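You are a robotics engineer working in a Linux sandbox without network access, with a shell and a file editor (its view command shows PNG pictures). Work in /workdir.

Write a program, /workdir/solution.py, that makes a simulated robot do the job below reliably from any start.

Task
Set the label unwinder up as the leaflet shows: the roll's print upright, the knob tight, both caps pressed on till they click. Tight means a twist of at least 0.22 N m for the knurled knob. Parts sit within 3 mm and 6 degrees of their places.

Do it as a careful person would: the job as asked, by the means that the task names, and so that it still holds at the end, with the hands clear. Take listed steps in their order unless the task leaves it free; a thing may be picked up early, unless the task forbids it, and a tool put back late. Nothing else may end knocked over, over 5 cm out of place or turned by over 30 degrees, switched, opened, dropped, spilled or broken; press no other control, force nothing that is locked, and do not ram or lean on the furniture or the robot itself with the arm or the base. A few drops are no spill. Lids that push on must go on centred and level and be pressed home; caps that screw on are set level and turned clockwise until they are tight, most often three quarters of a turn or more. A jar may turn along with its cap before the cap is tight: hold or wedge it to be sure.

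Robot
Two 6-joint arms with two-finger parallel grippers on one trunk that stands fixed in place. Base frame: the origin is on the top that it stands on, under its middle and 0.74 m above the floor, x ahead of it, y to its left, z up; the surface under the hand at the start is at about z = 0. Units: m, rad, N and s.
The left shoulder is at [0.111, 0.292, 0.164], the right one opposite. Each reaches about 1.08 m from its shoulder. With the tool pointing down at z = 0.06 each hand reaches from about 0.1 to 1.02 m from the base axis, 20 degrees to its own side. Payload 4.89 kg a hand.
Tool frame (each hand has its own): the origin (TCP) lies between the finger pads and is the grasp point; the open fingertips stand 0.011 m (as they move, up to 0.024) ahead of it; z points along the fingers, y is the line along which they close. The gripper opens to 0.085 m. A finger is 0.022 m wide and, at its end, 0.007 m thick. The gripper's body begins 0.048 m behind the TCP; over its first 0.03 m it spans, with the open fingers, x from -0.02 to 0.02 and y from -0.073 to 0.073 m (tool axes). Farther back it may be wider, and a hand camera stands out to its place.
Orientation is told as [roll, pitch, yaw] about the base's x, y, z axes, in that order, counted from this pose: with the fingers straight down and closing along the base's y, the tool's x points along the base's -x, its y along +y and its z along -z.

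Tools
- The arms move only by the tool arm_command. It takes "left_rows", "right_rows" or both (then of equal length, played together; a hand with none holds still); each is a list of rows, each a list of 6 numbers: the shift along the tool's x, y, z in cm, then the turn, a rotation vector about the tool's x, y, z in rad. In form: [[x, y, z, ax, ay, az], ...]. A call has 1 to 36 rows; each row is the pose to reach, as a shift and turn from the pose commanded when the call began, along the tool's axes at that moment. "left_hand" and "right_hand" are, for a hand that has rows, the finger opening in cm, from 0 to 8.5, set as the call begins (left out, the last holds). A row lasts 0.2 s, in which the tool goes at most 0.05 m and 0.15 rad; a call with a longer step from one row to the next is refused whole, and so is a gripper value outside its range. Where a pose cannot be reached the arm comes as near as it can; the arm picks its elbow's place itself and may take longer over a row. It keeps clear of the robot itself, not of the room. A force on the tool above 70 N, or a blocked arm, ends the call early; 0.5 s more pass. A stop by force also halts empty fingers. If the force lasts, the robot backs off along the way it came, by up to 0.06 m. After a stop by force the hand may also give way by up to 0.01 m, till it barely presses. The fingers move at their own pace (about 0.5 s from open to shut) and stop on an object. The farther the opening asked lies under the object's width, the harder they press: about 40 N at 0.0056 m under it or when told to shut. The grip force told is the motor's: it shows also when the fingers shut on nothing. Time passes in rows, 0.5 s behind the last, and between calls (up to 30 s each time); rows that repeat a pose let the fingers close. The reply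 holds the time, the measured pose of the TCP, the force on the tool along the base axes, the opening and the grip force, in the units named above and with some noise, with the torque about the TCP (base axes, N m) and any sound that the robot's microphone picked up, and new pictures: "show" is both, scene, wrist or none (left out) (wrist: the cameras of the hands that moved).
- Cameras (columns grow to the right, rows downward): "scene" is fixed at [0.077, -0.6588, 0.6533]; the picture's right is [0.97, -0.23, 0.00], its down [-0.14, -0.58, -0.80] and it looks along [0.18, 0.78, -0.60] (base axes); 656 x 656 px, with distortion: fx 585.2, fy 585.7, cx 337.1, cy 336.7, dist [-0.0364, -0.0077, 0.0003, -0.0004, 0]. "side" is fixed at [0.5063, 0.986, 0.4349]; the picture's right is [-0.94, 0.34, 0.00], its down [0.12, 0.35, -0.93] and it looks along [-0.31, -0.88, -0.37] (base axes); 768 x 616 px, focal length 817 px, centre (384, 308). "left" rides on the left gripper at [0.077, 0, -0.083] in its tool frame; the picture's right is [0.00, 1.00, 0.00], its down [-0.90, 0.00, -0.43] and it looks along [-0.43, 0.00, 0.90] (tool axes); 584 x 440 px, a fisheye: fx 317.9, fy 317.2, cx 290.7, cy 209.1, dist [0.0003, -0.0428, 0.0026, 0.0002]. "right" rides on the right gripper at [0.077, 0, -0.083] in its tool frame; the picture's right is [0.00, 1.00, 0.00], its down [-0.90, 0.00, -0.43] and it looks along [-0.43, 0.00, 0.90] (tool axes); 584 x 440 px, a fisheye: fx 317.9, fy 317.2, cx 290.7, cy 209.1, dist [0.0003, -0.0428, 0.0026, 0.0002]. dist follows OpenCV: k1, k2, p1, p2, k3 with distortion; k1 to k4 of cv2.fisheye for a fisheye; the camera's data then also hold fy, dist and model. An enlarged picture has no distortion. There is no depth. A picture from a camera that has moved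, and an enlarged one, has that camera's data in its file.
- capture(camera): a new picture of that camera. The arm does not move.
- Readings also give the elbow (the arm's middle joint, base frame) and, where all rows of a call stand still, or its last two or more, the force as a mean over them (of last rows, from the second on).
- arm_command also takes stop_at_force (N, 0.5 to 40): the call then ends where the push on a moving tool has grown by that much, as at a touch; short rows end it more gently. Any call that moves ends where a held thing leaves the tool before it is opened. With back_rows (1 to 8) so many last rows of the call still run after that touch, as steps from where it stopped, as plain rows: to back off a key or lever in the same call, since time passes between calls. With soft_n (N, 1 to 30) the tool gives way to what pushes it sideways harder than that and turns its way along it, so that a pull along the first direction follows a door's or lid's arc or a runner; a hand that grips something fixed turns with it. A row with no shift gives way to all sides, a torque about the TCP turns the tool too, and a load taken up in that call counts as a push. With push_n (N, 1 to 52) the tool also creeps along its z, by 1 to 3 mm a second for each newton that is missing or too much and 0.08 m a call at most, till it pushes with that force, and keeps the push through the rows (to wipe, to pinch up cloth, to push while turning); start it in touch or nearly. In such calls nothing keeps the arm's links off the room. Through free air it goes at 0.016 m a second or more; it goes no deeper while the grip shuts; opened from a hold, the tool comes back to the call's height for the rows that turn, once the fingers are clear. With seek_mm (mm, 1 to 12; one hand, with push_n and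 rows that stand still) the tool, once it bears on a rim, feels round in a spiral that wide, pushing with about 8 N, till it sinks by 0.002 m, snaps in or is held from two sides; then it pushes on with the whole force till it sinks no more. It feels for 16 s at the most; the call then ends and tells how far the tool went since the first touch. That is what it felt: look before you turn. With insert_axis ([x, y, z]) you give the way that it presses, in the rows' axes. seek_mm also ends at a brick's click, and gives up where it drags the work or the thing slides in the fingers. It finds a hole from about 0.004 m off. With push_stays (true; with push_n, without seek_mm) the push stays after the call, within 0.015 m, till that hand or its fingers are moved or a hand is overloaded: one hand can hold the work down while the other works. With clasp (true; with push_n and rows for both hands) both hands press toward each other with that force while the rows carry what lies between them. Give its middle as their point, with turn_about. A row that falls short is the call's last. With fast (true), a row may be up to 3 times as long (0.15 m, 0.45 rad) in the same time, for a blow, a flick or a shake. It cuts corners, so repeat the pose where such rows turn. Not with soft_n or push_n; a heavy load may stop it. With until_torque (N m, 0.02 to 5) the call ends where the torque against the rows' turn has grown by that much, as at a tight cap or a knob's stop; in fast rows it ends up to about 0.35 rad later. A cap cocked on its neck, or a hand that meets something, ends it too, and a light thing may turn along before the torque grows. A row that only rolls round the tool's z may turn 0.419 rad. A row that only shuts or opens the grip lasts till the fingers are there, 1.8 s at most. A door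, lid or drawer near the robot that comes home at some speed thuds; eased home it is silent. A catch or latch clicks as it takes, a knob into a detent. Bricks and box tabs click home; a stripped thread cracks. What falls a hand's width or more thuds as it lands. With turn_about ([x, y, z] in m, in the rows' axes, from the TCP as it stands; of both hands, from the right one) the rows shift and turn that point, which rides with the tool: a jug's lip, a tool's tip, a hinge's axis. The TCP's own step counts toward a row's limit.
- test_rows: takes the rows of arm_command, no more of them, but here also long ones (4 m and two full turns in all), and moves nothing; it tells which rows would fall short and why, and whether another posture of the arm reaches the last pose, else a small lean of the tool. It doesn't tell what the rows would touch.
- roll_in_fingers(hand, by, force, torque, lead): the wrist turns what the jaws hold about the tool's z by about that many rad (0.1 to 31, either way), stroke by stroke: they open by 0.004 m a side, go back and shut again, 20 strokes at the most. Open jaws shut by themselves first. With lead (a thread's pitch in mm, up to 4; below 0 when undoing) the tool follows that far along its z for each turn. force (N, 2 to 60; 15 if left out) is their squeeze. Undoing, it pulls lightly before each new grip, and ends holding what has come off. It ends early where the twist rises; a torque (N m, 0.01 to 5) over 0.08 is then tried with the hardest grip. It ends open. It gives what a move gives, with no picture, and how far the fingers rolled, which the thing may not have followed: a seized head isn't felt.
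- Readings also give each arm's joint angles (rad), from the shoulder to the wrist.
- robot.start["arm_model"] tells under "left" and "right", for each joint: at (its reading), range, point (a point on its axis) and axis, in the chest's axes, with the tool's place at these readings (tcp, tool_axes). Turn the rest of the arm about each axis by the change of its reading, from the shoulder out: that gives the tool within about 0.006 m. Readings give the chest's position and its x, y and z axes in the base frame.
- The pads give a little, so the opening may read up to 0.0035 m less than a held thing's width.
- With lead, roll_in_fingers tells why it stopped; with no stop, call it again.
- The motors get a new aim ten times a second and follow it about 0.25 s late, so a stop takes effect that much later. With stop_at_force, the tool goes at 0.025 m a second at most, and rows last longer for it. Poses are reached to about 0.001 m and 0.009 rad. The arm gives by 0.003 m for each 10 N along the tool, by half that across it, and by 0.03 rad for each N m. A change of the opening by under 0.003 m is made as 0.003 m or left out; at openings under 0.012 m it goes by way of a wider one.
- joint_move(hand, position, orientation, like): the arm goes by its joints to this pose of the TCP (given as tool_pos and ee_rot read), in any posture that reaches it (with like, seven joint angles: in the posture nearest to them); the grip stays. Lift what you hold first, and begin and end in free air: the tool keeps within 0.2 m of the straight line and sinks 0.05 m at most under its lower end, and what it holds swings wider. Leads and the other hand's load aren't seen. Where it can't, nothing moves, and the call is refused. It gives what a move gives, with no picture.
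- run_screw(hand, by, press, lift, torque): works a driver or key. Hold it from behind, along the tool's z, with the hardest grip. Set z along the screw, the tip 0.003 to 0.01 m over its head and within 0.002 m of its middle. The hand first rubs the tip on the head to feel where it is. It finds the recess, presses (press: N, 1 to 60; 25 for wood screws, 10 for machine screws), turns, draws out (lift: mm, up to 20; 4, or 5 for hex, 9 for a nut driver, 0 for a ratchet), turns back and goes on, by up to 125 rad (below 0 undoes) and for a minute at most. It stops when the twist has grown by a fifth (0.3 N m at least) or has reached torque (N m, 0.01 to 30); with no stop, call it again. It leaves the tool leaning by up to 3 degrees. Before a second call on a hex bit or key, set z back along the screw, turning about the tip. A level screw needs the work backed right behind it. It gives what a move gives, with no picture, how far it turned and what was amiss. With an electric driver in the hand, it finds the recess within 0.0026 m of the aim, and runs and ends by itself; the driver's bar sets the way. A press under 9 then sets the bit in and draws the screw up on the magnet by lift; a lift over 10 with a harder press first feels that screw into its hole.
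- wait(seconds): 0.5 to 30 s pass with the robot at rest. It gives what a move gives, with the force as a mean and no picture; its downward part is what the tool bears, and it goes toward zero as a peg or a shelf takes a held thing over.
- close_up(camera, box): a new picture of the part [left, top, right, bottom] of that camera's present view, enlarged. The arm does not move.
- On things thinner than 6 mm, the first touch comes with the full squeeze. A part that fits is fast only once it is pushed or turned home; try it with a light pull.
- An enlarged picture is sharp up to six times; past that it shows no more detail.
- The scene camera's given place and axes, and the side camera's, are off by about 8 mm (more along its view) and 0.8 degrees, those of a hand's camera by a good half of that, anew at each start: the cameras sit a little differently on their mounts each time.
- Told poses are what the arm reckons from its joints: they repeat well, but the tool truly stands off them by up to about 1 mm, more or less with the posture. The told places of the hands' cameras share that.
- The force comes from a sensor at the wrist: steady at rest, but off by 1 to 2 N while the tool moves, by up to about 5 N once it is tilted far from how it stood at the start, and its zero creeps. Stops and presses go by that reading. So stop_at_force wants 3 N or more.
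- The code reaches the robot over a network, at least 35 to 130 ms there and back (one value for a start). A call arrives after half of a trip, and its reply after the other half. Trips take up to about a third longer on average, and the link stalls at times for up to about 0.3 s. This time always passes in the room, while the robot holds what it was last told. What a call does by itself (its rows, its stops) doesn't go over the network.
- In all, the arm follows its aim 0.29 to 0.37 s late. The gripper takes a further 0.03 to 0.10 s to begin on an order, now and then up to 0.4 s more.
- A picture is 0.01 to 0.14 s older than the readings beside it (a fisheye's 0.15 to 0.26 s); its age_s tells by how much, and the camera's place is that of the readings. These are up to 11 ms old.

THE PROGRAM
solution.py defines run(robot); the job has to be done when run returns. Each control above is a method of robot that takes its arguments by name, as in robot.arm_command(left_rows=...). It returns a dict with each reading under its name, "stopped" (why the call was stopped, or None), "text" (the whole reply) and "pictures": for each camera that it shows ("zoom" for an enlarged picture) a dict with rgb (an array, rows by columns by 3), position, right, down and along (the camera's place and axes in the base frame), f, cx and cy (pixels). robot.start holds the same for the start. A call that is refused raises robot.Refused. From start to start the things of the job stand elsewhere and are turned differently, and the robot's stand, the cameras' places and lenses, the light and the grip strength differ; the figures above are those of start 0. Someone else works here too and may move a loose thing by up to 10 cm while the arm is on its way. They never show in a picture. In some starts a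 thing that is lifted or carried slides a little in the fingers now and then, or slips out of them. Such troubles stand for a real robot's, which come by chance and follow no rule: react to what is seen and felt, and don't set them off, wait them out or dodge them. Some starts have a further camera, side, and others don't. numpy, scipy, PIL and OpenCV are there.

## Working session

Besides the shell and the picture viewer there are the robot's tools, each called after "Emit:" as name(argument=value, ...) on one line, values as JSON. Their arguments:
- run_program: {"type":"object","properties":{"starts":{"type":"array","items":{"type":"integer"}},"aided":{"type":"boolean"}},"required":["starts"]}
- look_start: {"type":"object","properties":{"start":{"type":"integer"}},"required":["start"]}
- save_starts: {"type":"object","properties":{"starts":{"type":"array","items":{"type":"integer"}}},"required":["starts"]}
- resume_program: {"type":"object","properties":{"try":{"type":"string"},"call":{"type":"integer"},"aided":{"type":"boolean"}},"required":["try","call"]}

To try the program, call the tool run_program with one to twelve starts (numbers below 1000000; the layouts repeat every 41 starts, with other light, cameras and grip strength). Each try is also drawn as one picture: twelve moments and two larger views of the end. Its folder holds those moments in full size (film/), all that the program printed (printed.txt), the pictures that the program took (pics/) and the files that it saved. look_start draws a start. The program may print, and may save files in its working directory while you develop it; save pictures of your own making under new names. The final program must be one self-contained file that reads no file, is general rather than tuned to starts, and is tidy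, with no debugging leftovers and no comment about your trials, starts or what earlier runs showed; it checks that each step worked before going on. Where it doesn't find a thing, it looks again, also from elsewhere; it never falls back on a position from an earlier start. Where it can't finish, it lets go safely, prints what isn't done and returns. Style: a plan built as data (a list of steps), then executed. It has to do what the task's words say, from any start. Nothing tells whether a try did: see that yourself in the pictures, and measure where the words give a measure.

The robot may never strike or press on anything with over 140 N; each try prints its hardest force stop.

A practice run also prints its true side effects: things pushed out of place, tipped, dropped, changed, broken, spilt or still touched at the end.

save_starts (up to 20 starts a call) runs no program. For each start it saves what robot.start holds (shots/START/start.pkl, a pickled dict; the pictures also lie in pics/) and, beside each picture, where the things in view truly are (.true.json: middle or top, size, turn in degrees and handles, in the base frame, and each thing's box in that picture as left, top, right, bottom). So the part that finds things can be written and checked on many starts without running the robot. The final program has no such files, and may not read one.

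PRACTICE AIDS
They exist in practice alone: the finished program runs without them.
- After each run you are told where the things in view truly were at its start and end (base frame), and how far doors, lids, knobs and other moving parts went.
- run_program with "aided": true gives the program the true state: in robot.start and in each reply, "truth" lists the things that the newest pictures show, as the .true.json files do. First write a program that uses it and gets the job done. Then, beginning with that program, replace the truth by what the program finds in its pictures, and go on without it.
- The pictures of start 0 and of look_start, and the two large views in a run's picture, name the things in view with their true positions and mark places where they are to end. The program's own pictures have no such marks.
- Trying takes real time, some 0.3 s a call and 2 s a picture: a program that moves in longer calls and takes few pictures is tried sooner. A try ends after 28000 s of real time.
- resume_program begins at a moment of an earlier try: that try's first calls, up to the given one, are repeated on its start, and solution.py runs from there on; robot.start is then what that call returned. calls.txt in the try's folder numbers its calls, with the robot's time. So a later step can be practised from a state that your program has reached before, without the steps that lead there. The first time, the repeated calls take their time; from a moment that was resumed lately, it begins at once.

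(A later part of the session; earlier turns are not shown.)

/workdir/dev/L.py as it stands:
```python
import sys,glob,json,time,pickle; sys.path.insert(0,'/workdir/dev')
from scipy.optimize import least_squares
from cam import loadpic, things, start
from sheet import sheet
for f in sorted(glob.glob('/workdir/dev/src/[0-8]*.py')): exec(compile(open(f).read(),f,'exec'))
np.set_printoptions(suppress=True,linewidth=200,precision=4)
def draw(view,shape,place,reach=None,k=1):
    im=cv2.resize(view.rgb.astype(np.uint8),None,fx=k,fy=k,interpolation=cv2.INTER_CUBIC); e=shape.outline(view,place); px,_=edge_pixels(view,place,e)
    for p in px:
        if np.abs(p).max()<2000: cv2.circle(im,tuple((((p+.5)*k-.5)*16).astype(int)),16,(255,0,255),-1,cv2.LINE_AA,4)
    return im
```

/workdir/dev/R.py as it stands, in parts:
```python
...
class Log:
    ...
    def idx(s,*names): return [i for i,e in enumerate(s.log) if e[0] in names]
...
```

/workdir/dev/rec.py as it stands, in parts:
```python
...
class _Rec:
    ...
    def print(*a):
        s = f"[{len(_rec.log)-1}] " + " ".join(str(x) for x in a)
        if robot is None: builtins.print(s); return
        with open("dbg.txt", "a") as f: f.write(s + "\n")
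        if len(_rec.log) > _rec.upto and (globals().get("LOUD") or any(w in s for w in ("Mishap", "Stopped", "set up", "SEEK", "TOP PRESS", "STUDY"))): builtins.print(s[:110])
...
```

```bash
cd /workdir/dev; cat src/20_kin.py src/30_arm.py; cat ev.py fs.py
```

```text
# ---------------------------------------------------------------- the arms' shape
# A pose is [x, y, z, yaw, lean]: the closing line stays level, and the fingers
# lean about it, toward the hand camera's side when lean is positive.

UPPER_ARM, FOREARM, WRIST_SIDE, WRIST_LINK, TOOL_LENGTH = 0.425, 0.392, 0.134, 0.1, 0.242
ELBOW_RANGE, ROLL_LIMIT = (0.2, 2.84), 2.95
CAMERA_PLACE = np.array([0.077, 0.0, -0.083])
FULL_OPEN = 0.085


def hand_axes(pose):
    """The base's axes turned by the pose's lean and yaw."""
    pose = np.asarray(pose, float)
    ahead, side = heading(pose[..., 3]), heading(pose[..., 3] + np.pi / 2)
    cos, sin = np.cos(pose[..., 4:5]), np.sin(pose[..., 4:5])
    return np.stack([cos * ahead - sin * UP, side, cos * UP + sin * ahead], -1)


def tool_axes(pose):
    return hand_axes(pose) * [-1, 1, -1]


def shifted(pose, shift):
    return pose + [*shift, 0, 0]


def backed_off(pose, distance):
    """The pose drawn back along its fingers."""
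    return shifted(pose, distance * hand_axes(pose)[:, 2])


def fingertip(opening):
    """How far the fingertips stand ahead of the TCP."""
    return 0.024 - 0.06 * (1 - np.sqrt(1 - ((opening / 2 - 0.0045) / 0.06) ** 2))


def rod(start, end, radius, count):
    """A row of balls [x, y, z, radius] from start to end."""
    share = np.linspace(0, 1, count)[:, None]
    start, end = np.asarray(start, float)[..., None, :], np.asarray(end, float)[..., None, :]
    centres = start + share * (end - start)
    return np.concatenate([centres, np.full(centres.shape[:-1] + (1,), radius)], -1)


def hand_balls(opening):
    """The gripper and its camera as balls in the tool frame."""
    half, tip = opening / 2, fingertip(opening)
    finger = np.array([[0, half + 0.003, tip - 0.011, 0.011], [0, half + 0.009, tip - 0.028, 0.014],
                       [0, half + 0.014, tip - 0.046, 0.018], [0, 0.35 * half + 0.036, -0.066, 0.023]])
    body = [[0, 0, -0.087, 0.039], [0, 0, -0.12, 0.042], [0, 0, -0.155, 0.042],
            [-0.05, 0, -0.102, 0.026], [0.055, 0, -0.11, 0.016], [0.084, 0, -0.098, 0.026]]
    return np.vstack([finger, finger * [1, -1, 1, 1], body])


def hand_solids(opening):
    """The corners of the solids of the gripper that its own camera sees, in the tool frame."""
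    half, tip = max(opening / 2, 0.0035), fingertip(opening)
    pad = list(itertools.product((-0.012, 0.012), (half - 0.0005, half + 0.009), (tip - 0.04, tip + 0.001)))
    link = [*itertools.product((-0.02, 0.02), (half + 0.003, half + 0.024), (tip - 0.036,)),
            *itertools.product((-0.02, 0.02), (0.7 * half + 0.003, 0.35 * half + 0.058), (-0.06,))]
    palm = list(itertools.product((-0.02, 0.02), (-0.04, 0.04), (-0.07, -0.054)))
    return [np.array(solid) * [1, side, 1] for solid in (pad, link, palm) for side in (-1, 1)]


def place_balls(balls, poses):
    """Balls given in the tool frame, in the base frame at each pose."""
    centres = poses[:, None, :3] + np.einsum("nij,kj->nki", tool_axes(poses), balls[:, :3])
    return np.concatenate([centres, np.broadcast_to(balls[:, 3:], centres.shape[:2] + (1,))], -1)


def ball_gap(first, second):
    """The least gap between two sets of balls, for each pose."""
    apart = norm(first[..., :, None, :3] - second[..., None, :, :3])
    return (apart - first[..., :, None, 3] - second[..., None, :, 3]).min((-1, -2))


TRUNK = np.vstack([rod([0, 0, 0.02], [0, 0, 0.06], 0.042, 3),
                   rod([-0.08, -0.012, 0.092], [0.056, -0.012, 0.092], 0.02, 8),
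                   rod([-0.08, 0.012, 0.092], [0.056, 0.012, 0.092], 0.02, 8),
                   rod([0, 0, 0.1], [-0.17, 0, 0.8], 0.028, 20),
                   rod([-0.15, 0, 0.8], [0, 0, 0.8], 0.12, 3)])


def arm_shape(shoulder, poses):
    """Elbow-up posture at each pose: (reached, balls near the shoulder, balls near the wrist)."""
    side = -np.sign(shoulder[1])
    axes = tool_axes(poses)
    along = axes[..., 2]
    wrist = poses[:, :3] - TOOL_LENGTH * along
    to_wrist = wrist - shoulder
    out_squared = norm(to_wrist[:, :2]) ** 2 - WRIST_SIDE ** 2
    out = np.sqrt(np.maximum(out_squared, 1e-6))
    swing = np.arctan2(to_wrist[:, 1], to_wrist[:, 0]) - side * np.arctan2(WRIST_SIDE, out)
    ahead, across = heading(swing), side * heading(swing + np.pi / 2)
    link = unit(side * np.cross(along, across))
    forearm_end = wrist - WRIST_LINK * link - WRIST_SIDE * across
    reach, rise = ((forearm_end - shoulder) * ahead).sum(1), forearm_end[:, 2] - shoulder[2]
    cos_bend = (reach ** 2 + rise ** 2 - UPPER_ARM ** 2 - FOREARM ** 2) / (2 * UPPER_ARM * FOREARM)
    bend = np.arccos(np.clip(cos_bend, -1, 1))
    lift = np.arctan2(reach, rise) - np.arctan2(FOREARM * np.sin(bend), UPPER_ARM + FOREARM * np.cos(bend))
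    elbow = shoulder + UPPER_ARM * (np.sin(lift)[:, None] * ahead + np.cos(lift)[:, None] * UP)
    roll = np.arctan2((axes[..., 1] * link).sum(1), -(axes[..., 0] * link).sum(1))
    roll += 2 * np.pi * np.round((swing - poses[:, 3] - roll) / (2 * np.pi))
    reached = ((out_squared > 0.003) & (bend > ELBOW_RANGE[0]) & (bend < ELBOW_RANGE[1])
               & (np.abs(roll) < ROLL_LIMIT) & (np.abs(swing) < 2.93) & (lift > -1.5))
    column = shoulder + 0 * ahead
    near = np.concatenate([
        rod(column * [1, 1, 0], column * [1, 1, 0.1], 0.078, 2),
        rod(column * [1, 1, 0.4], column + 0.01 * UP, 0.064, 4),
        rod(column + 0.05 * across, column + 0.155 * across, 0.064, 4),
        rod(column + 0.138 * across, elbow + 0.138 * across, 0.055, 11),
        rod(elbow + 0.155 * across, elbow + 0.01 * across, 0.064, 4)], 1)
    far = np.concatenate([
        rod(elbow + 0.007 * across, forearm_end + 0.007 * across, 0.047, 11),
        rod(forearm_end - 0.02 * across, forearm_end + 0.09 * across, 0.046, 4),
        rod(wrist - 0.125 * link, wrist - 0.04 * link, 0.046, 3),
        rod(wrist - 0.025 * along, wrist + 0.06 * along, 0.046, 3)], 1)
    return reached, near, far


# ---------------------------------------------------------------- moving

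TRAVEL_FLOOR = 0.08         # hand and load travel this far above the table, over any loose part
OWN_MARGIN = 0.018          # the robot keeps an arm this far from its own links
BENCH_HALF_WIDTH = 0.52     # the job's parts lie within this of the base plate, in y
NEXT_STATION = 0.34         # this far past the base plate's middle, only the fingers may come low
NO_LOAD = np.zeros((0, 4))


class Room:
    """What the arms have to keep clear of."""

    def __init__(self):
        self.posts = {}         # name -> upright cylinders [x, y, radius, height]
        self.leaflet = None     # the placing of the middle of its foot edge
        self.plate = None       # the base plate's placing

    def add(self, name, place, body):
        """Notes a thing by the cylinders [x, y, radius, top] of its body."""
        self.posts.setdefault(name, []).extend([*placed(place, [x, y, 0])[:2], radius, place[2] + top]
                                               for x, y, radius, top in body)

    def mark(self, name, place, body):
        """Notes a thing anew; with no place it is gone."""
        self.posts[name] = []
        if place is not None:
            self.add(name, place, body)

    def leaflet_gap(self, points):
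        if self.leaflet is None:
            return np.minimum(np.maximum(0.42 - points[..., 0], points[..., 2] - LEAFLET_HEIGHT), 0.9)
        local = (points - self.leaflet[:3]) @ placing_axes(self.leaflet)
        face = local @ [-np.cos(LEAFLET_LEAN), 0, np.sin(LEAFLET_LEAN)]
        front = np.maximum(face, np.maximum(local[..., 2] - LEAFLET_HEIGHT, -local[..., 0]))
        side = np.abs(local[..., 1]) - LEAFLET_WIDTH / 2 - 0.01
        return np.where((front > 0) & (side > 0), np.hypot(front, side), np.maximum(front, side))

    def plate_gap(self, points):
        if self.plate is None:
            return np.ones(points.shape[:-1])
        local = (points - self.plate[:3]) @ placing_axes(self.plate)
        beyond = np.concatenate([np.abs(local[..., :2]) - PLATE_SPAN, local[..., 2:] - PLATE_TOP], -1)
        return norm(np.maximum(beyond, 0)) + np.minimum(beyond.max(-1), 0)

    def gap(self, balls, ignore=()):
        """The least gap between the balls and the room, for each pose."""
        centres = balls[..., :3]
        gap = np.min([self.leaflet_gap(centres), self.plate_gap(centres), 0.74 - centres[..., 0]], 0)
        if self.plate is not None:
            next_door = ((centres - self.plate[:3]) @ heading(self.plate[5]) > NEXT_STATION) & (balls[..., 3] > 0.024)
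            gap = np.where(next_door, np.minimum(gap, centres[..., 2] - 0.06), gap)
        posts = [post for name, rows in self.posts.items() if name not in ignore for post in rows]
        if posts:
            posts = np.array(posts)
            beside = norm(centres[..., None, :2] - posts[:, :2]) - posts[:, 2]
            above = centres[..., None, 2] - posts[:, 3]
            gap = np.minimum(gap, np.where((beside > 0) & (above > 0), np.hypot(beside, above),
                                           np.maximum(beside, above)).min(-1))
        return (gap - balls[..., 3]).min(-1)


def straight(start, end, count=12):
    return np.linspace(start, end, count)


class Rig:
    """The robot, its newest readings and the room round it."""

    def __init__(self, robot):
        self.robot, self.reply, self.room = robot, robot.start, Room()
        self.sounds = []
        self.arms = self.right, self.left = Arm(self, "right"), Arm(self, "left")
        self.left.other, self.right.other = self.right, self.left

    def call(self, tool, **arguments):
        try:
            reply = getattr(self.robot, tool)(**arguments)
        except self.robot.Refused as refusal:
            raise Trouble(f"{tool} was refused: {refusal}") from refusal
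        if "left_tool_pos" in reply:
            self.reply = reply
        self.sounds += str(reply.get("heard", "")).replace(",", " ").split()
        return reply


class Arm:
    """One arm with its gripper and camera."""

    def __init__(self, rig, name):
        start = rig.robot.start
        self.rig, self.name, self.other = rig, name, None
        self.shoulder = np.add(start["arm_model"][name]["point"][0], start["chest position"])
        self.side = -np.sign(self.shoulder[1])
        self.lens = {key: value for key, value in start["pictures"][name].items() if key != "rgb"}
        self.picture_size = np.array(start["pictures"][name]["rgb"].shape[1::-1])
        self.lens_axes = self.axes.T @ View(self.lens).axes
        self.mount, self.plate = np.zeros(6), None      # the base plate as this arm reckons it
        self.tones = [table_tone(View(start["pictures"][name]))]
        self.hold = None
        self.rest = np.array([*(self.shoulder + 0.27 * heading(-2.15 * self.side))[:2], 0.68, -2.0 * self.side, 0])

    def read(self, key):
        return np.array(self.rig.reply[f"{self.name}_{key}"], float)

    @property
    def axes(self):
        return Rotation.from_euler("xyz", self.read("ee_rot")).as_matrix() * [-1, 1, -1]

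    @property
    def pose(self):
        axes, joints = self.axes, self.read("joint angles")
        yaw = np.arctan2(-axes[0, 1], axes[1, 1])
        by_joints = self.side * (joints[0] - joints[6])
        lean = np.arctan2(-axes[:, 2] @ heading(yaw), -axes[2, 2])
        return np.array([*self.read("tool_pos"), by_joints + wrap(yaw - by_joints), lean])

    @property
    def opening(self):
        return float(self.read("width"))

    @property
    def load(self):
        return self.hold.balls if self.hold else NO_LOAD

    def bearing(self, point):
        return np.arctan2(point[1] - self.shoulder[1], point[0] - self.shoulder[0])

    def easy_yaw(self, point):
        """The yaw at that point which has the wrist in the middle of its range."""
        return self.bearing(point) - 0.35 * self.side

    def pose_at(self, point, yaw, lean=0.0):
        """The pose with that yaw which the wrist can turn to."""
        return np.array([*point, self.easy_yaw(point) + wrap(yaw - self.easy_yaw(point)), lean])

    def balls(self, pose):
        _, near, far = arm_shape(self.shoulder, pose[None])
        return np.vstack([near[0], far[0], place_balls(hand_balls(FULL_OPEN), pose[None])[0]])

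    def clearance(self, poses, opening=FULL_OPEN, load=NO_LOAD, ignore=(), floor=None, alone=False):
        """The least gap to the robot itself and to the room at each pose; -1 where out of reach."""
        poses = np.atleast_2d(poses)
        reached, near, far = arm_shape(self.shoulder, poses)
        hand = place_balls(np.vstack([hand_balls(opening), load]), poses)
        moving = np.concatenate([near[:, 6:], far, hand], 1)
        others = np.vstack([TRUNK, self.other.balls(self.other.rest if alone else self.other.pose)])
        gaps = [ball_gap(moving, others), ball_gap(np.concatenate([far[:, 9:], hand], 1), near) - OWN_MARGIN,
                self.rig.room.gap(moving, ignore),
                np.where(moving[..., 3] > 0.015, moving[..., 2] - moving[..., 3], 1).min(1)]     # all but fingertips
        if floor is not None:
            gaps.append((hand[..., 2] - hand[..., 3]).min(1) - floor + 0.02)
        return np.where(reached, np.min(gaps, 0), -1.0)

    def arc(self, start, end):
        """Poses from start to end, swinging round the arm's own column."""
        ends = np.array([start, end])
        offset = ends[:, :2] - self.shoulder[:2]
        ends[:, 0], ends[:, 1] = np.arctan2(offset[:, 1], offset[:, 0]), norm(offset)
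        poses = straight(*ends, 4 + int(40 * norm(end[:3] - start[:3]) + 8 * norm(end[3:] - start[3:])))
        poses[:, :2] = self.shoulder[:2] + poses[:, 1:2] * heading(poses[:, 0])[:, :2]
        return poses

    def routes(self, goal, floor):
        """Clear paths to the goal, the plain ones first."""
        start, opening = self.pose, self.opening

        def gaps(poses):
            return self.clearance(poses, opening, self.load, floor=floor)

        wanted = min(0.012, gaps([start, goal]).min() - 0.002)
        rng = np.random.default_rng(0)
        for trial in range(250):
            spread = min(trial / 40, 1.5) * np.array([0.12, 0.12, 0.12, 0.6, 0.1])
            shares = [[], [0.5], [0.0, 1.0], [0.3, 0.7]][1 + trial % 3 if trial else 0]
            stops = [start + share * (goal - start) + rng.normal(size=5) * spread for share in shares]
            for stop in stops:
                stop[2] = max(stop[2], start[2], goal[2])
            stops = [start, *stops, goal]
            if gaps(stops).min() >= wanted:
                path = np.vstack([self.arc(a, b) for a, b in zip(stops, stops[1:])])
                if gaps(path).min() >= wanted:
                    yield path

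    def rows(self, poses):
        here, axes = self.read("tool_pos"), self.axes
        turns = Rotation.from_matrix(axes.T @ tool_axes(poses)).as_rotvec()
        for before, turn in zip(turns, turns[1:]):
            if norm(turn - before) > np.pi:         # past half a turn
                turn -= 2 * np.pi * unit(turn)
        return np.hstack([(poses[:, :3] - here) @ axes * 100, turns]).tolist()

    def reaches(self, path, onward=()):
        """Asks the robot whether it can follow the path and go on to further poses."""
        picks = np.linspace(0, len(path) - 1, min(len(path), 33)).round().astype(int)
        reply = self.rig.call("test_rows", **{f"{self.name}_rows": self.rows(np.array([*path[picks], *onward]))})
        return "fall short" not in reply["text"]

    def command(self, poses, opening=None, **options):
        if opening is not None:
            options[f"{self.name}_hand"] = 100 * float(np.clip(opening, 0, FULL_OPEN))
        return self.rig.call("arm_command", **{f"{self.name}_rows": self.rows(np.array(poses))}, **options)

    def follow(self, path, step=0.035):
        """Moves along the path through free air, gently at both ends."""
        moves = np.diff(path, axis=0)
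        effort = np.r_[0, np.cumsum(np.maximum(norm(moves[:, :3]) / step, norm(moves[:, 3:]) / 0.12) + 1e-9)]
        count = int(effort[-1]) + 3
        speed = np.minimum(1, np.minimum(np.arange(count) + 0.7, count - 0.3 - np.arange(count)) / 2)
        marks = np.cumsum(speed) / speed.sum() * effort[-1]
        poses = np.array([np.interp(marks, effort, column) for column in path.T]).T
        for part in np.array_split(poses, 1 + len(poses) // 25):
            stopped = self.command([*part, part[-1]])["stopped"]
            if stopped:
                raise Trouble(f"the {self.name} arm was stopped on its way: {stopped}")
        if norm(self.pose[:3] - path[-1, :3]) > 0.015:
            raise Trouble(f"the {self.name} arm fell short of its pose")

    def probe(self, goal, force):
        """Moves slowly and straight to the goal; tells whether it met that force on the way."""
        count = min(int(norm(goal[:3] - self.pose[:3]) / 0.005) + 1, 35)
        return bool(self.command([*straight(self.pose, goal, count + 1)[1:], goal], stop_at_force=force)["stopped"])

    def move(self, *stops):
        self.follow(np.array([self.pose, *stops]), step=0.025)

    def travel(self, goal, floor, onward=()):
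        if self.clearance(goal, self.opening, self.load)[0] > -0.005:
            for path in itertools.islice(self.routes(goal, floor), 5):
                if self.reaches(path, onward):
                    self.follow(path)
                    return
        raise NoWay(f"the {self.name} arm finds no clear way")

    def go(self, goal, floor=TRAVEL_FLOOR, onward=()):
        """Travels to the goal by a clear route, if the poses onward from it are in reach too."""
        self.other.retire()
        self.travel(goal, floor, onward)

    def visit(self, point, yaw):
        """Goes to a free pose with that yaw, at the point or near it; tells whether there was one."""
        outward = heading(self.bearing(point))
        poses = np.array([self.pose_at(point + shift * outward, yaw)
                          for shift in (0, 0.03, -0.03, 0.06, -0.06, -0.09, -0.12)])
        for pose in poses[self.clearance(poses, alone=True) > 0.012][:2]:
            with contextlib.suppress(NoWay):
                self.go(pose)
                return True
        return False

    @property
    def resting(self):
        return norm(self.pose[:3] - self.rest[:3]) < 0.03

    def retire(self):
        """Folds the arm up beside its column, where it is in nobody's way."""
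        if self.resting:
            return
        bearing = -self.side * max(-self.side * self.bearing(self.pose), -0.3)
        self.travel(self.pose_at([*(self.shoulder + 0.32 * heading(bearing))[:2], 0.5], bearing), TRAVEL_FLOOR)
        self.travel(self.rest, 0.4)

    def grip(self, opening):
        self.command([self.pose] * 2, opening)

    def viewpoint(self, pose):
        """The camera as it would stand at that pose."""
        axes = tool_axes(pose)
        right, down, along = (axes @ self.lens_axes).T
        return View({**self.lens, "position": pose[:3] + axes @ CAMERA_PLACE, "right": right, "down": down,
                     "along": along}, self.mount)

    def view_of(self, picture):
        view = View(picture, self.mount)
        for corners in hand_solids(self.opening):
            view.blot(self.read("tool_pos") + corners @ self.axes.T)
        return view

    def snap(self):
        view = self.view_of(self.rig.call("capture", camera=self.name)["pictures"][self.name])
        self.tones.append(table_tone(view))
        return view

    def look(self, shape, place, margin):
        """An enlarged picture of the part of the view that holds the shape, with that margin (m)."""
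        camera = self.viewpoint(self.pose)
        eye = (camera.position - place[:3]) @ placing_axes(place)
        pixels = camera.project(placed(place, shape.edges(eye)[:, :3]))
        margin *= self.lens["f"] / norm(place[:3] - camera.position)
        low = np.clip(pixels.min(0) - margin, 0, self.picture_size - 30)
        high = np.clip(pixels.max(0) + margin, low + 30, self.picture_size)
        reply = self.rig.call("close_up", camera=self.name, box=[int(v) for v in (*low, *high)])
        return self.view_of(reply["pictures"]["zoom"])


from R import *
import sys
G=Log(sys.argv[1]); a,b=int(sys.argv[2]),int(sys.argv[3]); names=sys.argv[4:]
for i in range(a,min(b+1,len(G.log))):
    n,k,r=G.log[i]
    if isinstance(r,str): print(i,n,'REFUSED',r[:100]); continue
    if 'left_tool_pos' not in r: continue
    G.at(i); A=G.arm(i); P=A.pose
    T=[t for t in r.get('truth',[]) if any(x in t['name'] for x in names)]
    if len(T)>1 and len(names)==1: T=[min(T,key=lambda t:norm(np.array(t['centre'])-P[:3]))]
    print(i,A.name[0],len(k.get(A.name+'_rows',[])) or n,{x:(round(v,1) if isinstance(v,float) else v) for x,v in k.items() if 'rows' not in x and 'axis' not in x} or '',P.round(4),'w',A.opening,A.read('grasp_force'),A.read('contact_force'),str(r.get('stopped') or '').split(': ')[-1][:36],r.get('heard') or '',*[(t['centre'],t['tilt']) for t in T])
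from R import *
for run in sys.argv[1:]:
    G=Log(run)
    for i,(n,k,r) in enumerate(G.log):
        if not isinstance(r,str) and r.get('stopped') and ('70' in r['stopped'] or 'block' in r['stopped'] or 'rose' in r['stopped'] and 'twist' not in r['stopped']): print(run,i,n,r['stopped'][:200])
```

```bash
cd /workdir/dev; cat ../runs/035_start139/printed.txt | cut -c1-200 | head -80; python3 ev.py 035_start139 236 312 peel | cut -c1-210
```

```text
[86] SEEK fell 0.12 [([0.442, -0.066, 0.045], 0)]
[86] Mishap: staged drop.
[112]    STUDY peel plate 4 [ 0.4422 -0.0662  0.0468] [ 0.0206 -0.0688  1.0735] 0.32
[126]    STUDY peel plate 4 [0.1819 0.0481 0.0252] [0.0759 0.3254 2.4063] 0.22
[140]    STUDY peel plate 4 [0.1738 0.0145 0.0315] [0.0618 0.0426 2.3444] 0.24
[193]    STUDY peel plate 4 [ 0.4416 -0.0664  0.045 ] [-0.0001  0.0038  1.1199] 0.78
[207] SEEK fell 0.88 [([0.378, -0.026, 0.021], 108)]
[207] Mishap: staged drop.
[237]    STUDY peel plate 4 [ 0.3781 -0.0267  0.0206] [-0.2999  1.5804  0.013 ] 0.89
[268]    STUDY peel plate 4 [ 0.378  -0.0267  0.0209] [0.0083 1.8719 1.5809] 0.83
[300]    STUDY peel plate 4 [ 0.3781 -0.0267  0.0208] [0.0125 1.8736 1.5804] 0.79
[348]    STUDY peel plate 4 [ 0.3905 -0.1559  0.0018] [-0.0041  1.5728  0.4886] 0.84
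[363] SEEK fell 0.91 [([0.33, -0.074, 0.04], 90)]
[363] Mishap: staged drop.
[393]    STUDY peel plate 4 [ 0.3298 -0.0751  0.0402] [0.0045 0.004  1.761 ] 0.86
[411] The label unwinder is set up.
236 l 20  [ 0.4227 -0.0057  0.1499 -2.702  -0.005 ] w 0.0228 0.1 [ 0.   0.9 -0.1]   ([0.378, -0.026, 0.021], 108)
238 l 2 {'left_hand': 8.0} [ 0.4226 -0.0058  0.1499 -2.702  -0.005 ] w 0.0806 0.2 [-0.5  0.7  0.2]   ([0.378, -0.026, 0.021], 108)
240 l 13  [ 0.3781 -0.0384  0.1195 -1.56    0.005 ] w 0.0806 0.0 [0.2 0.7 0. ]   ([0.378, -0.026, 0.021], 108)
242 l 4  [ 0.3789 -0.0372  0.1193 -1.562  -0.005 ] w 0.0806 0.0 [-0.4  0.8  0.4]   ([0.378, -0.026, 0.021], 108)
243 l 18 {'stop_at_force': 5} [ 0.3784 -0.0382  0.0384 -1.562  -0.005 ] w 0.0809 0.1 [1.  0.6 1.1] the force on the tool changed by as   ([0.378, -0.026, 0.021], 108)
244 l 7  [ 0.3779 -0.038   0.1192 -1.562  -0.002 ] w 0.0809 0.0 [ 0.4  0.8 -0.6]   ([0.378, -0.026, 0.021], 108)
246 l 11  [ 0.4419 -0.0705  0.2769 -0.601   0.002 ] w 0.0809 0.1 [-0.5  0.6 -0.5]   ([0.378, -0.026, 0.021], 108)
249 l 21  [ 0.3836  0.0503  0.2776  1.497  -0.004 ] w 0.0806 0.0 [ 0.3  0.8 -0.7]   ([0.378, -0.026, 0.021], 108)
252 l 20  [ 0.3494 -0.0075  0.2772 -0.665  -0.005 ] w 0.0806 0.1 [ 1.1  0.8 -0.1]   ([0.378, -0.026, 0.021], 108)
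253 l 19  [ 0.3093 -0.0599  0.277  -2.697   0.002 ] w 0.0806 0.0 [ 0.5  0.6 -0.1]   ([0.378, -0.026, 0.021], 108)
256 l 21  [ 0.4399 -0.0715  0.1668 -0.607   0.002 ] w 0.0809 0.1 [-0.2  0.3 -0.4]   ([0.378, -0.026, 0.021], 108)
260 l 7  [ 0.3368  0.001   0.1492 -0.6    -0.002 ] w 0.0806 0.1 [ 0.1  0.2 -0.4]   ([0.378, -0.026, 0.021], 108)
263 l 21  [ 0.3743 -0.0767  0.1511  1.496  -0.002 ] w 0.0809 0.0 [-0.7  1.8 -0.8]   ([0.378, -0.026, 0.021], 108)
266 l 20  [ 0.4011 -0.0412  0.1504 -0.663  -0.002 ] w 0.0806 0.0 [-0.6  0.7 -0.7]   ([0.378, -0.026, 0.021], 108)
267 l 19  [ 0.4234 -0.0055  0.1497 -2.7     0.003 ] w 0.0806 0.0 [-0.3  0.7 -0.5]   ([0.378, -0.026, 0.021], 108)
269 l 2 {'left_hand': 8.0} [ 0.4233 -0.0055  0.1497 -2.7     0.003 ] w 0.0809 0.0 [-0.5  0.5 -0.3]   ([0.378, -0.026, 0.021], 108)
271 l 20  [ 0.4011 -0.0225  0.1342 -0.564   0.007 ] w 0.0806 0.1 [ 0.1  0.3 -0.5]   ([0.378, -0.026, 0.021], 108)
272 l 20  [ 0.3782 -0.0381  0.1202  1.579   0.    ] w 0.0806 0.0 [ 0.   0.7 -0.5]   ([0.378, -0.026, 0.021], 108)
274 l 4  [ 0.3781 -0.0382  0.1193  1.588   0.    ] w 0.0806 0.1 [ 0.5  0.8 -0.1]   ([0.378, -0.026, 0.021], 108)
275 l 18 {'stop_at_force': 5} [ 0.3785 -0.0392  0.0385  1.579   0.    ] w 0.0809 0.1 [0.9 0.6 1.1] the force on the tool changed by as   ([0.378, -0.026, 0.021], 108)
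276 l 7  [ 0.3776 -0.0387  0.1197  1.579   0.    ] w 0.0809 0.1 [ 0.   0.8 -0.8]   ([0.378, -0.026, 0.021], 108)
278 l 22  [ 0.4415 -0.0698  0.277  -0.599  -0.002 ] w 0.0809 0.1 [-0.4  1.3 -0.6]   ([0.378, -0.026, 0.021], 108)
281 l 21  [ 0.3832  0.0501  0.2775  1.497  -0.007 ] w 0.0809 0.0 [ 0.8  0.3 -1.4]   ([0.378, -0.026, 0.021], 108)
284 l 20  [ 0.3491 -0.0076  0.2775 -0.658  -0.009 ] w 0.0806 0.0 [ 0.1  1.3 -1. ]   ([0.378, -0.026, 0.021], 108)
285 l 19  [ 0.3083 -0.0598  0.2766 -2.701  -0.003 ] w 0.0806 0.0 [-1.1  1.3 -0.3]   ([0.378, -0.026, 0.021], 108)
288 l 21  [ 0.441  -0.0713  0.1672 -0.611  -0.003 ] w 0.0806 0.0 [-0.4  0.6 -0.4]   ([0.378, -0.026, 0.021], 108)
292 l 7  [ 0.3365  0.0002  0.1503 -0.602  -0.    ] w 0.0806 0.1 [ 0.3  1.  -0.6]   ([0.378, -0.026, 0.021], 108)
295 l 21  [ 0.3745 -0.0765  0.1497  1.498  -0.004 ] w 0.0806 0.1 [-0.5  0.8  0.1]   ([0.378, -0.026, 0.021], 108)
298 l 20  [ 0.4009 -0.042   0.1501 -0.6    -0.009 ] w 0.0806 0.0 [-0.7  0.4 -0.6]   ([0.378, -0.026, 0.021], 108)
299 l 20  [ 0.4233 -0.0058  0.1503 -2.703  -0.004 ] w 0.0809 0.1 [ 0.   0.9 -0.4]   ([0.378, -0.026, 0.021], 108)
301 l 2 {'left_hand': 8.0} [ 0.4232 -0.0059  0.1503 -2.703  -0.004 ] w 0.0809 0.0 [-0.1  1.1 -0.2]   ([0.378, -0.026, 0.021], 108)
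303 l 13  [ 0.3781 -0.024   0.1193 -1.5634 -0.152 ] w 0.0806 0.1 [ 0.4  0.8 -0.1]   ([0.378, -0.026, 0.021], 108)
305 l 4  [ 0.3777 -0.0231  0.1192 -1.5634 -0.152 ] w 0.0806 0.1 [ 0.4  1.1 -0.6]   ([0.378, -0.026, 0.021], 108)
306 l 19 {'stop_at_force': 5} [ 0.3783 -0.0358  0.0362 -1.5654 -0.152 ] w 0.0809 1.5 [-0.1  2.9  4. ]   ([0.378, -0.026, 0.021], 108)
308 l 2 {'left_hand': 5.2} [ 0.3777 -0.0349  0.0425 -1.5742 -0.1531] w 0.0604 32.5 [0.7 1.5 1.1] the force on the tool passed its lim  ([0.378, -0.023, 0.02], 106)
310 l 7  [ 0.3771 -0.022   0.1276 -1.5774 -0.157 ] w 0.0604 41.9 [ 0.2  0.8 -1.2]   ([0.378, -0.01, 0.105], 107)
312 l 8  [ 0.398  -0.1841  0.103  -1.3043  0.148 ] w 0.0604 41.4 [-0.4  0.9 -1.2]   ([0.394, -0.167, 0.085], 89)
```

```bash
cd /workdir/dev; ls ../runs/035_start139; cat R.py; cat ../runs/035_start139/dbg.txt | cut -c1-170 | head -100
```

```text
calls.txt
dbg.txt
film
film.png
log.pkl
pics
printed.txt
solution.py
from L import *
exec(open('/workdir/dev/rec.py').read().split('_run = run')[0].replace('import pickle, os, time,','import pickle, os,'))
class Log:
    def __init__(s,run):
        s.dir=sorted(glob.glob(f'/workdir/runs/{run}'))[-1]; s.log=pickle.load(open(s.dir+'/log.pkl','rb'))
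        class FR: start=_unpack(s.log[0][2])
        s.rig=Rig(FR)
        import re,os
        for l in (open(s.dir+'/dbg.txt') if os.path.exists(s.dir+'/dbg.txt') else []):
            if 'CAL' in l:
                A=getattr(s.rig,l.split()[2]); v=[np.array(x.split(),float) for x in re.findall(r'\[([-\d. e+]+)\]',l)]
                A.plate=placing(v[1][0],v[1][1],0,v[1][2]); A.mount=v[2]
    def at(s,i):
        s.rig.reply=[r for n,k,r in s.log[:i+1] if not isinstance(r,str) and 'left_tool_pos' in r][-1]
    def arm(s,i):
        k=s.log[i][1]; return getattr(s.rig,k.get('camera') or k.get('hand') or ('left' if 'left_rows' in k else 'right'))
    def view(s,i):
        s.at(i); return s.arm(i).view_of(list(_unpack(s.log[i][2])['pictures'].values())[0])
    def idx(s,*names): return [i for i,e in enumerate(s.log) if e[0] in names]
    def truth(s,i,name): return [t for t in s.log[i][2].get('truth',[]) if name in t['name']]
def small(im,k=.5,t=''):
    im=cv2.resize(np.asarray(im,np.uint8),None,fx=k,fy=k,interpolation=cv2.INTER_AREA); cv2.putText(im,str(t),(3,14),0,.5,(255,0,0),1); return im
[42] SURVEY 11 [0.5338 0.1473 0.     0.     0.     0.0088] [ 0.3325  0.0421  0.      0.      0.     -1.5639]
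[54] CAL left 4 [ 0.335   0.0541 -1.5713] [ 0.002   0.0007 -0.005   0.0045  0.012   0.0018] 0.78
[71] CAL right 4 [ 0.334   0.0543 -1.5693] [ 0.0085 -0.0057  0.0054 -0.0063  0.0051  0.0067] 0.63
[74] peel plate right [ 0.453  -0.0705  0.0619  1.28    0.    ] [0.   0.   1.28]
[76]    measure [ 0.4549 -0.0687  1.2734] 0.84
[79]    measure [ 0.4558 -0.0675  1.2751] 0.94
[80]    closed 0.0027 37.9
[81]    measure [ 0.4547 -0.068   1.2684] 0.75
[86] SEEK fell 0.12 [([0.442, -0.066, 0.045], 0)]
[86] Mishap: staged drop.
[98]    traces [[0.907, 0.439, -0.067, 1.12], [0.83, 0.222, 0.023, 2.72], [0.82, 0.21, 0.007, 2.8], [0.4, 0.173, 0.009, 1.04], [0.402, 0.145, 0.039, 0.4]]
[101]    traces [[0.945, 0.441, -0.067, 1.12]]
[112]    STUDY peel plate 4 [ 0.4422 -0.0662  0.0468] [ 0.0206 -0.0688  1.0735] 0.32
[115]    traces [[0.439, 0.177, 0.019, 2.72], [0.381, 0.186, 0.041, 1.04], [0.314, 0.384, -0.051, 1.2], [0.237, 0.156, 0.055, 1.2]]
[126]    STUDY peel plate 4 [0.1819 0.0481 0.0252] [0.0759 0.3254 2.4063] 0.22
[129]    traces [[0.426, 0.176, 0.016, 2.64], [0.373, 0.192, 0.037, 0.96], [0.249, 0.154, 0.053, 1.36]]
[140]    STUDY peel plate 4 [0.1738 0.0145 0.0315] [0.0618 0.0426 2.3444] 0.24
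[178]    traces [[0.868, 0.444, -0.073, 1.12], [0.757, 0.198, 0.054, 0.56], [0.748, 0.153, 0.066, 2.08], [0.627, 0.419, -0.039, 1.2], [0.682, 0.185, -0.001, 2.4]]
[182]    traces [[0.912, 0.441, -0.066, 1.12]]
[193]    STUDY peel plate 4 [ 0.4416 -0.0664  0.045 ] [-0.0001  0.0038  1.1199] 0.78
[196] peel plate left [ 0.4417 -0.0664  0.071  -2.0217  0.    ] [ 0.0001 -0.0038 -2.0217]
[197]    measure [ 0.4418 -0.0663 -2.0226] 0.97
[200]    measure [ 0.4419 -0.0661 -2.0223] 0.94
[201]    closed 0.0027 37.6
[202]    measure [ 0.4427 -0.0665 -2.0178] 0.83
[207] SEEK fell 0.88 [([0.378, -0.026, 0.021], 108)]
[207] Mishap: staged drop.
[212] peel plate left [ 0.3349 -0.0579  0.0659 -0.0005  0.    ] [ 0.      0.     -0.0005]
[213]    at seat [ 0.6  0.4  0.8 -0.2 26.   0. ] 0.46
[223]    traces [[0.834, 0.378, -0.026, 0.08], [0.797, 0.196, 0.006, 2.64], [0.722, 0.373, -0.055, 0.0], [0.793, 0.209, 0.023, 2.56], [0.544, 0.368, -0.007, 0.0]]
[226]    traces [[0.896, 0.378, -0.027, 0.0], [0.495, 0.402, -0.028, 1.6], [0.466, 0.371, -0.05, 0.0], [0.323, 0.377, -0.003, 3.12], [0.319, 0.354, -0.021, 1.52]]
[237]    STUDY peel plate 4 [ 0.3781 -0.0267  0.0206] [-0.2999  1.5804  0.013 ] 0.89
[240] peel plate left [ 0.3782 -0.0381  0.0344 -1.5606  0.    ] [-0.0091  1.2708 -1.5606]
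[241]    measure [ 0.378   0.0024 -1.5615] 1.0
[254]    traces [[0.901, 0.377, -0.027, 0.0], [0.691, 0.376, -0.053, 1.6], [0.757, 0.207, 0.03, 1.12], [0.644, 0.404, -0.027, 0.08], [0.726, 0.198, 0.011, 1.12]]
[257]    traces [[0.888, 0.378, -0.027, 0.0], [0.437, 0.401, -0.02, 0.08], [0.515, 0.375, -0.05, 1.6], [0.341, 0.371, -0.003, 1.6], [0.303, 0.354, -0.018, 3.12]]
[268]    STUDY peel plate 4 [ 0.378  -0.0267  0.0209] [0.0083 1.8719 1.5809] 0.83
[272] peel plate left [ 0.3781 -0.0381  0.0347  1.5809  0.    ] [ 0.0083 -1.2697  1.5809]
[273]    measure [0.3776 0.0016 1.5821] 1.0
[286]    traces [[0.909, 0.377, -0.027, 0.0], [0.724, 0.375, -0.052, 1.6], [0.757, 0.207, 0.03, 1.12], [0.635, 0.402, -0.028, 0.0], [0.73, 0.196, 0.012, 1.12]]
[289]    traces [[0.894, 0.378, -0.027, 0.0], [0.428, 0.402, -0.024, 3.12], [0.521, 0.375, -0.05, 1.6], [0.323, 0.37, -0.003, 1.6], [0.303, 0.354, -0.022, 0.0]]
[300]    STUDY peel plate 4 [ 0.3781 -0.0267  0.0208] [0.0125 1.8736 1.5804] 0.79
[303] peel plate left [ 0.3783 -0.0366  0.0346 -1.5612 -0.15  ] [-0.0125  1.268  -1.5612]
[304]    measure [ 0.3779  0.0025 -1.5632] 0.95
[307]    measure [ 0.3778  0.0031 -1.5631] 0.77
[308]    closed 0.0604 32.5
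[309]    measure [ 0.3787  0.0049 -1.6068] 0.54
[320]    hold [-0.4  0.  -0.6] 0.1 0.6 [0.56 0.76] 
[322]    set down [ 0.375  -0.1297  0.0015  0.      1.5708  5.236 ] 0.0007522507273000738
[334]    traces [[0.933, 0.39, -0.157, 0.48], [0.879, 0.2, -0.007, 0.88], [0.882, 0.215, 0.006, 0.88], [0.497, 0.383, -0.133, 2.08], [0.49, 0.413, -0.149, 0.48]]
[337]    traces [[0.925, 0.39, -0.156, 0.48], [0.334, 0.385, -0.133, 2.08], [0.3, 0.413, -0.151, 0.48], [0.279, 0.397, -0.177, 2.08], [0.263, 0.374, -0.172, 0.48]]
[348]    STUDY peel plate 4 [ 0.3905 -0.1559  0.0018] [-0.0041  1.5728  0.4886] 0.84
[352] peel plate left [ 0.374  -0.1647  0.0204  0.4886 -0.7   ] [ 0.     -1.5708  0.4886]
[353]    measure [ 0.4164 -0.1419  0.4897] 1.0
[356]    measure [ 0.4162 -0.1417  0.4885] 0.8
[357]    closed 0.06 42.2
[358]    measure [ 0.4164 -0.1417  0.4887] 1.0
[363] SEEK fell 0.91 [([0.33, -0.074, 0.04], 90)]
[363] Mishap: staged drop.
[368] peel plate left [ 0.3349 -0.0579  0.0583 -1.5713  0.    ] [ 0.      0.     -1.5713]
[369]    at seat [ 0.2 -0.1 -1.6  2.4 -3.2  0. ] 0.1
[379]    traces [[0.887, 0.33, -0.075, 1.76], [0.814, 0.19, 0.006, 1.04], [0.782, 0.205, 0.023, 0.96], [0.447, 0.192, 0.04, 1.04], [0.471, 0.172, 0.009, 0.96]]
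[382]    traces [[0.921, 0.327, -0.075, 1.76]]
[393]    STUDY peel plate 4 [ 0.3298 -0.0751  0.0402] [0.0045 0.004  1.761 ] 0.86
[396] peel plate left [ 0.3298 -0.075   0.0586 -1.3806  0.    ] [-0.0045 -0.004  -1.3806]
[397]    measure [ 0.3299 -0.0749 -1.3833] 0.88
[400]    measure [ 0.3298 -0.0746 -1.385 ] 0.78
[401]    closed 0.06 42.1
[402]    measure [ 0.3299 -0.0742 -1.3789] 0.75
[406]    hold [-0.  0.  0.] 0.0 0.0 [0.75 1.  ] 
[408]    lower True 0.4 None
[411]    at seat [ 0.3  0.2  0.4  2.  -0.   0. ] 1.0
[411] The label unwinder is set up.
```

```bash
cd /workdir/dev; cat ../runs/035_start138/dbg.txt | cut -c1-150 | grep -v traces | head -50; python3 - <<'E'
from R import *
G=Log('035_start138')
ids=G.idx('close_up')
print(ids)
E
```

```text
[42] SURVEY 11 [0.4755 0.3384 0.     0.     0.     0.0179] [ 0.2798  0.3091  0.      0.      0.     -1.5661]
[54] CAL left 4 [ 0.2857  0.3051 -1.5714] [ 0.0032 -0.0028 -0.004  -0.0034  0.0027 -0.0007] 0.72
[71] CAL right 4 [ 0.2854  0.3044 -1.5723] [ 0.0004  0.0018  0.0027 -0.0058 -0.013  -0.0004] 0.73
[74] peel plate right [0.348  0.1075 0.0619 1.36   0.    ] [0.   0.   1.36]
[76]    measure [0.348  0.1016 1.3668] 0.92
[79]    measure [0.3477 0.1015 1.3684] 0.99
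[80]    closed 0.0027 34.0
[81]    measure [0.3485 0.1014 1.367 ] 0.83
[86] SEEK fell 0.13 [([0.313, 0.137, 0.01], 105)]
[86] Mishap: staged drop.
[112]    STUDY peel plate 4 [0.339  0.1333 0.0416] [-0.1327 -0.0821  1.6104] 0.27
[126]    STUDY peel plate 4 [0.3131 0.1362 0.0107] [-0.2624  1.6108  1.5307] 0.92
[126] Mishap: no hand gets at the peel plate.
[152]    STUDY peel plate 4 [0.3132 0.136  0.011 ] [-0.0417  1.3057 -0.0492] 0.86
[152] Mishap: no hand gets at the peel plate.
[176]    STUDY peel plate 4 [0.3384 0.1354 0.0189] [-0.0301  1.2537 -0.0422] 0.28
[190]    STUDY peel plate 4 [0.342  0.1292 0.0261] [0.0565 0.0415 3.1631] 0.24
[204]    STUDY peel plate 4 [0.313  0.1362 0.0106] [-0.2616  1.6105  1.5314] 0.92
[204] Mishap: no hand gets at the peel plate.
[230]    STUDY peel plate 4 [0.3342 0.1354 0.0191] [0.1917 0.3792 6.1028] 0.26
[244]    STUDY peel plate 4 [0.341  0.1346 0.0266] [-0.0813 -0.0449  2.9578] 0.25
[258]    STUDY peel plate 4 [0.3385 0.1351 0.0175] [0.2614 1.5304 4.6738] 0.3
[310]    STUDY peel plate 4 [0.3133 0.1369 0.0108] [0.038  1.8321 3.0935] 0.87
[310] Mishap: no hand gets at the peel plate.
[334]    STUDY peel plate 4 [0.3134 0.1369 0.0108] [-0.0379  1.3085 -0.0479] 0.92
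[334] Mishap: no hand gets at the peel plate.
[358]    STUDY peel plate 4 [0.3134 0.1368 0.0108] [-0.2618  1.6101  1.5322] 0.89
[358] Mishap: no hand gets at the peel plate.
[384]    STUDY peel plate 4 [0.3133 0.137  0.0108] [0.037  1.8344 3.0918] 0.85
[384] Mishap: no hand gets at the peel plate.
[384] Stopped: the peel plate could not be fitted. Not done: peel plate.
[45, 48, 51, 54, 62, 65, 68, 71, 76, 79, 81, 102, 105, 108, 112, 116, 119, 122, 126, 142, 145, 148, 152, 166, 169, 172, 176, 180, 183, 186, 190, 194, 197, 200, 204, 220, 223, 226, 230, 234, 237, 240, 244, 248, 251, 254, 258, 300, 303, 306, 310, 324, 327, 330, 334, 348, 351, 354, 358, 374, 377, 380, 384]
```

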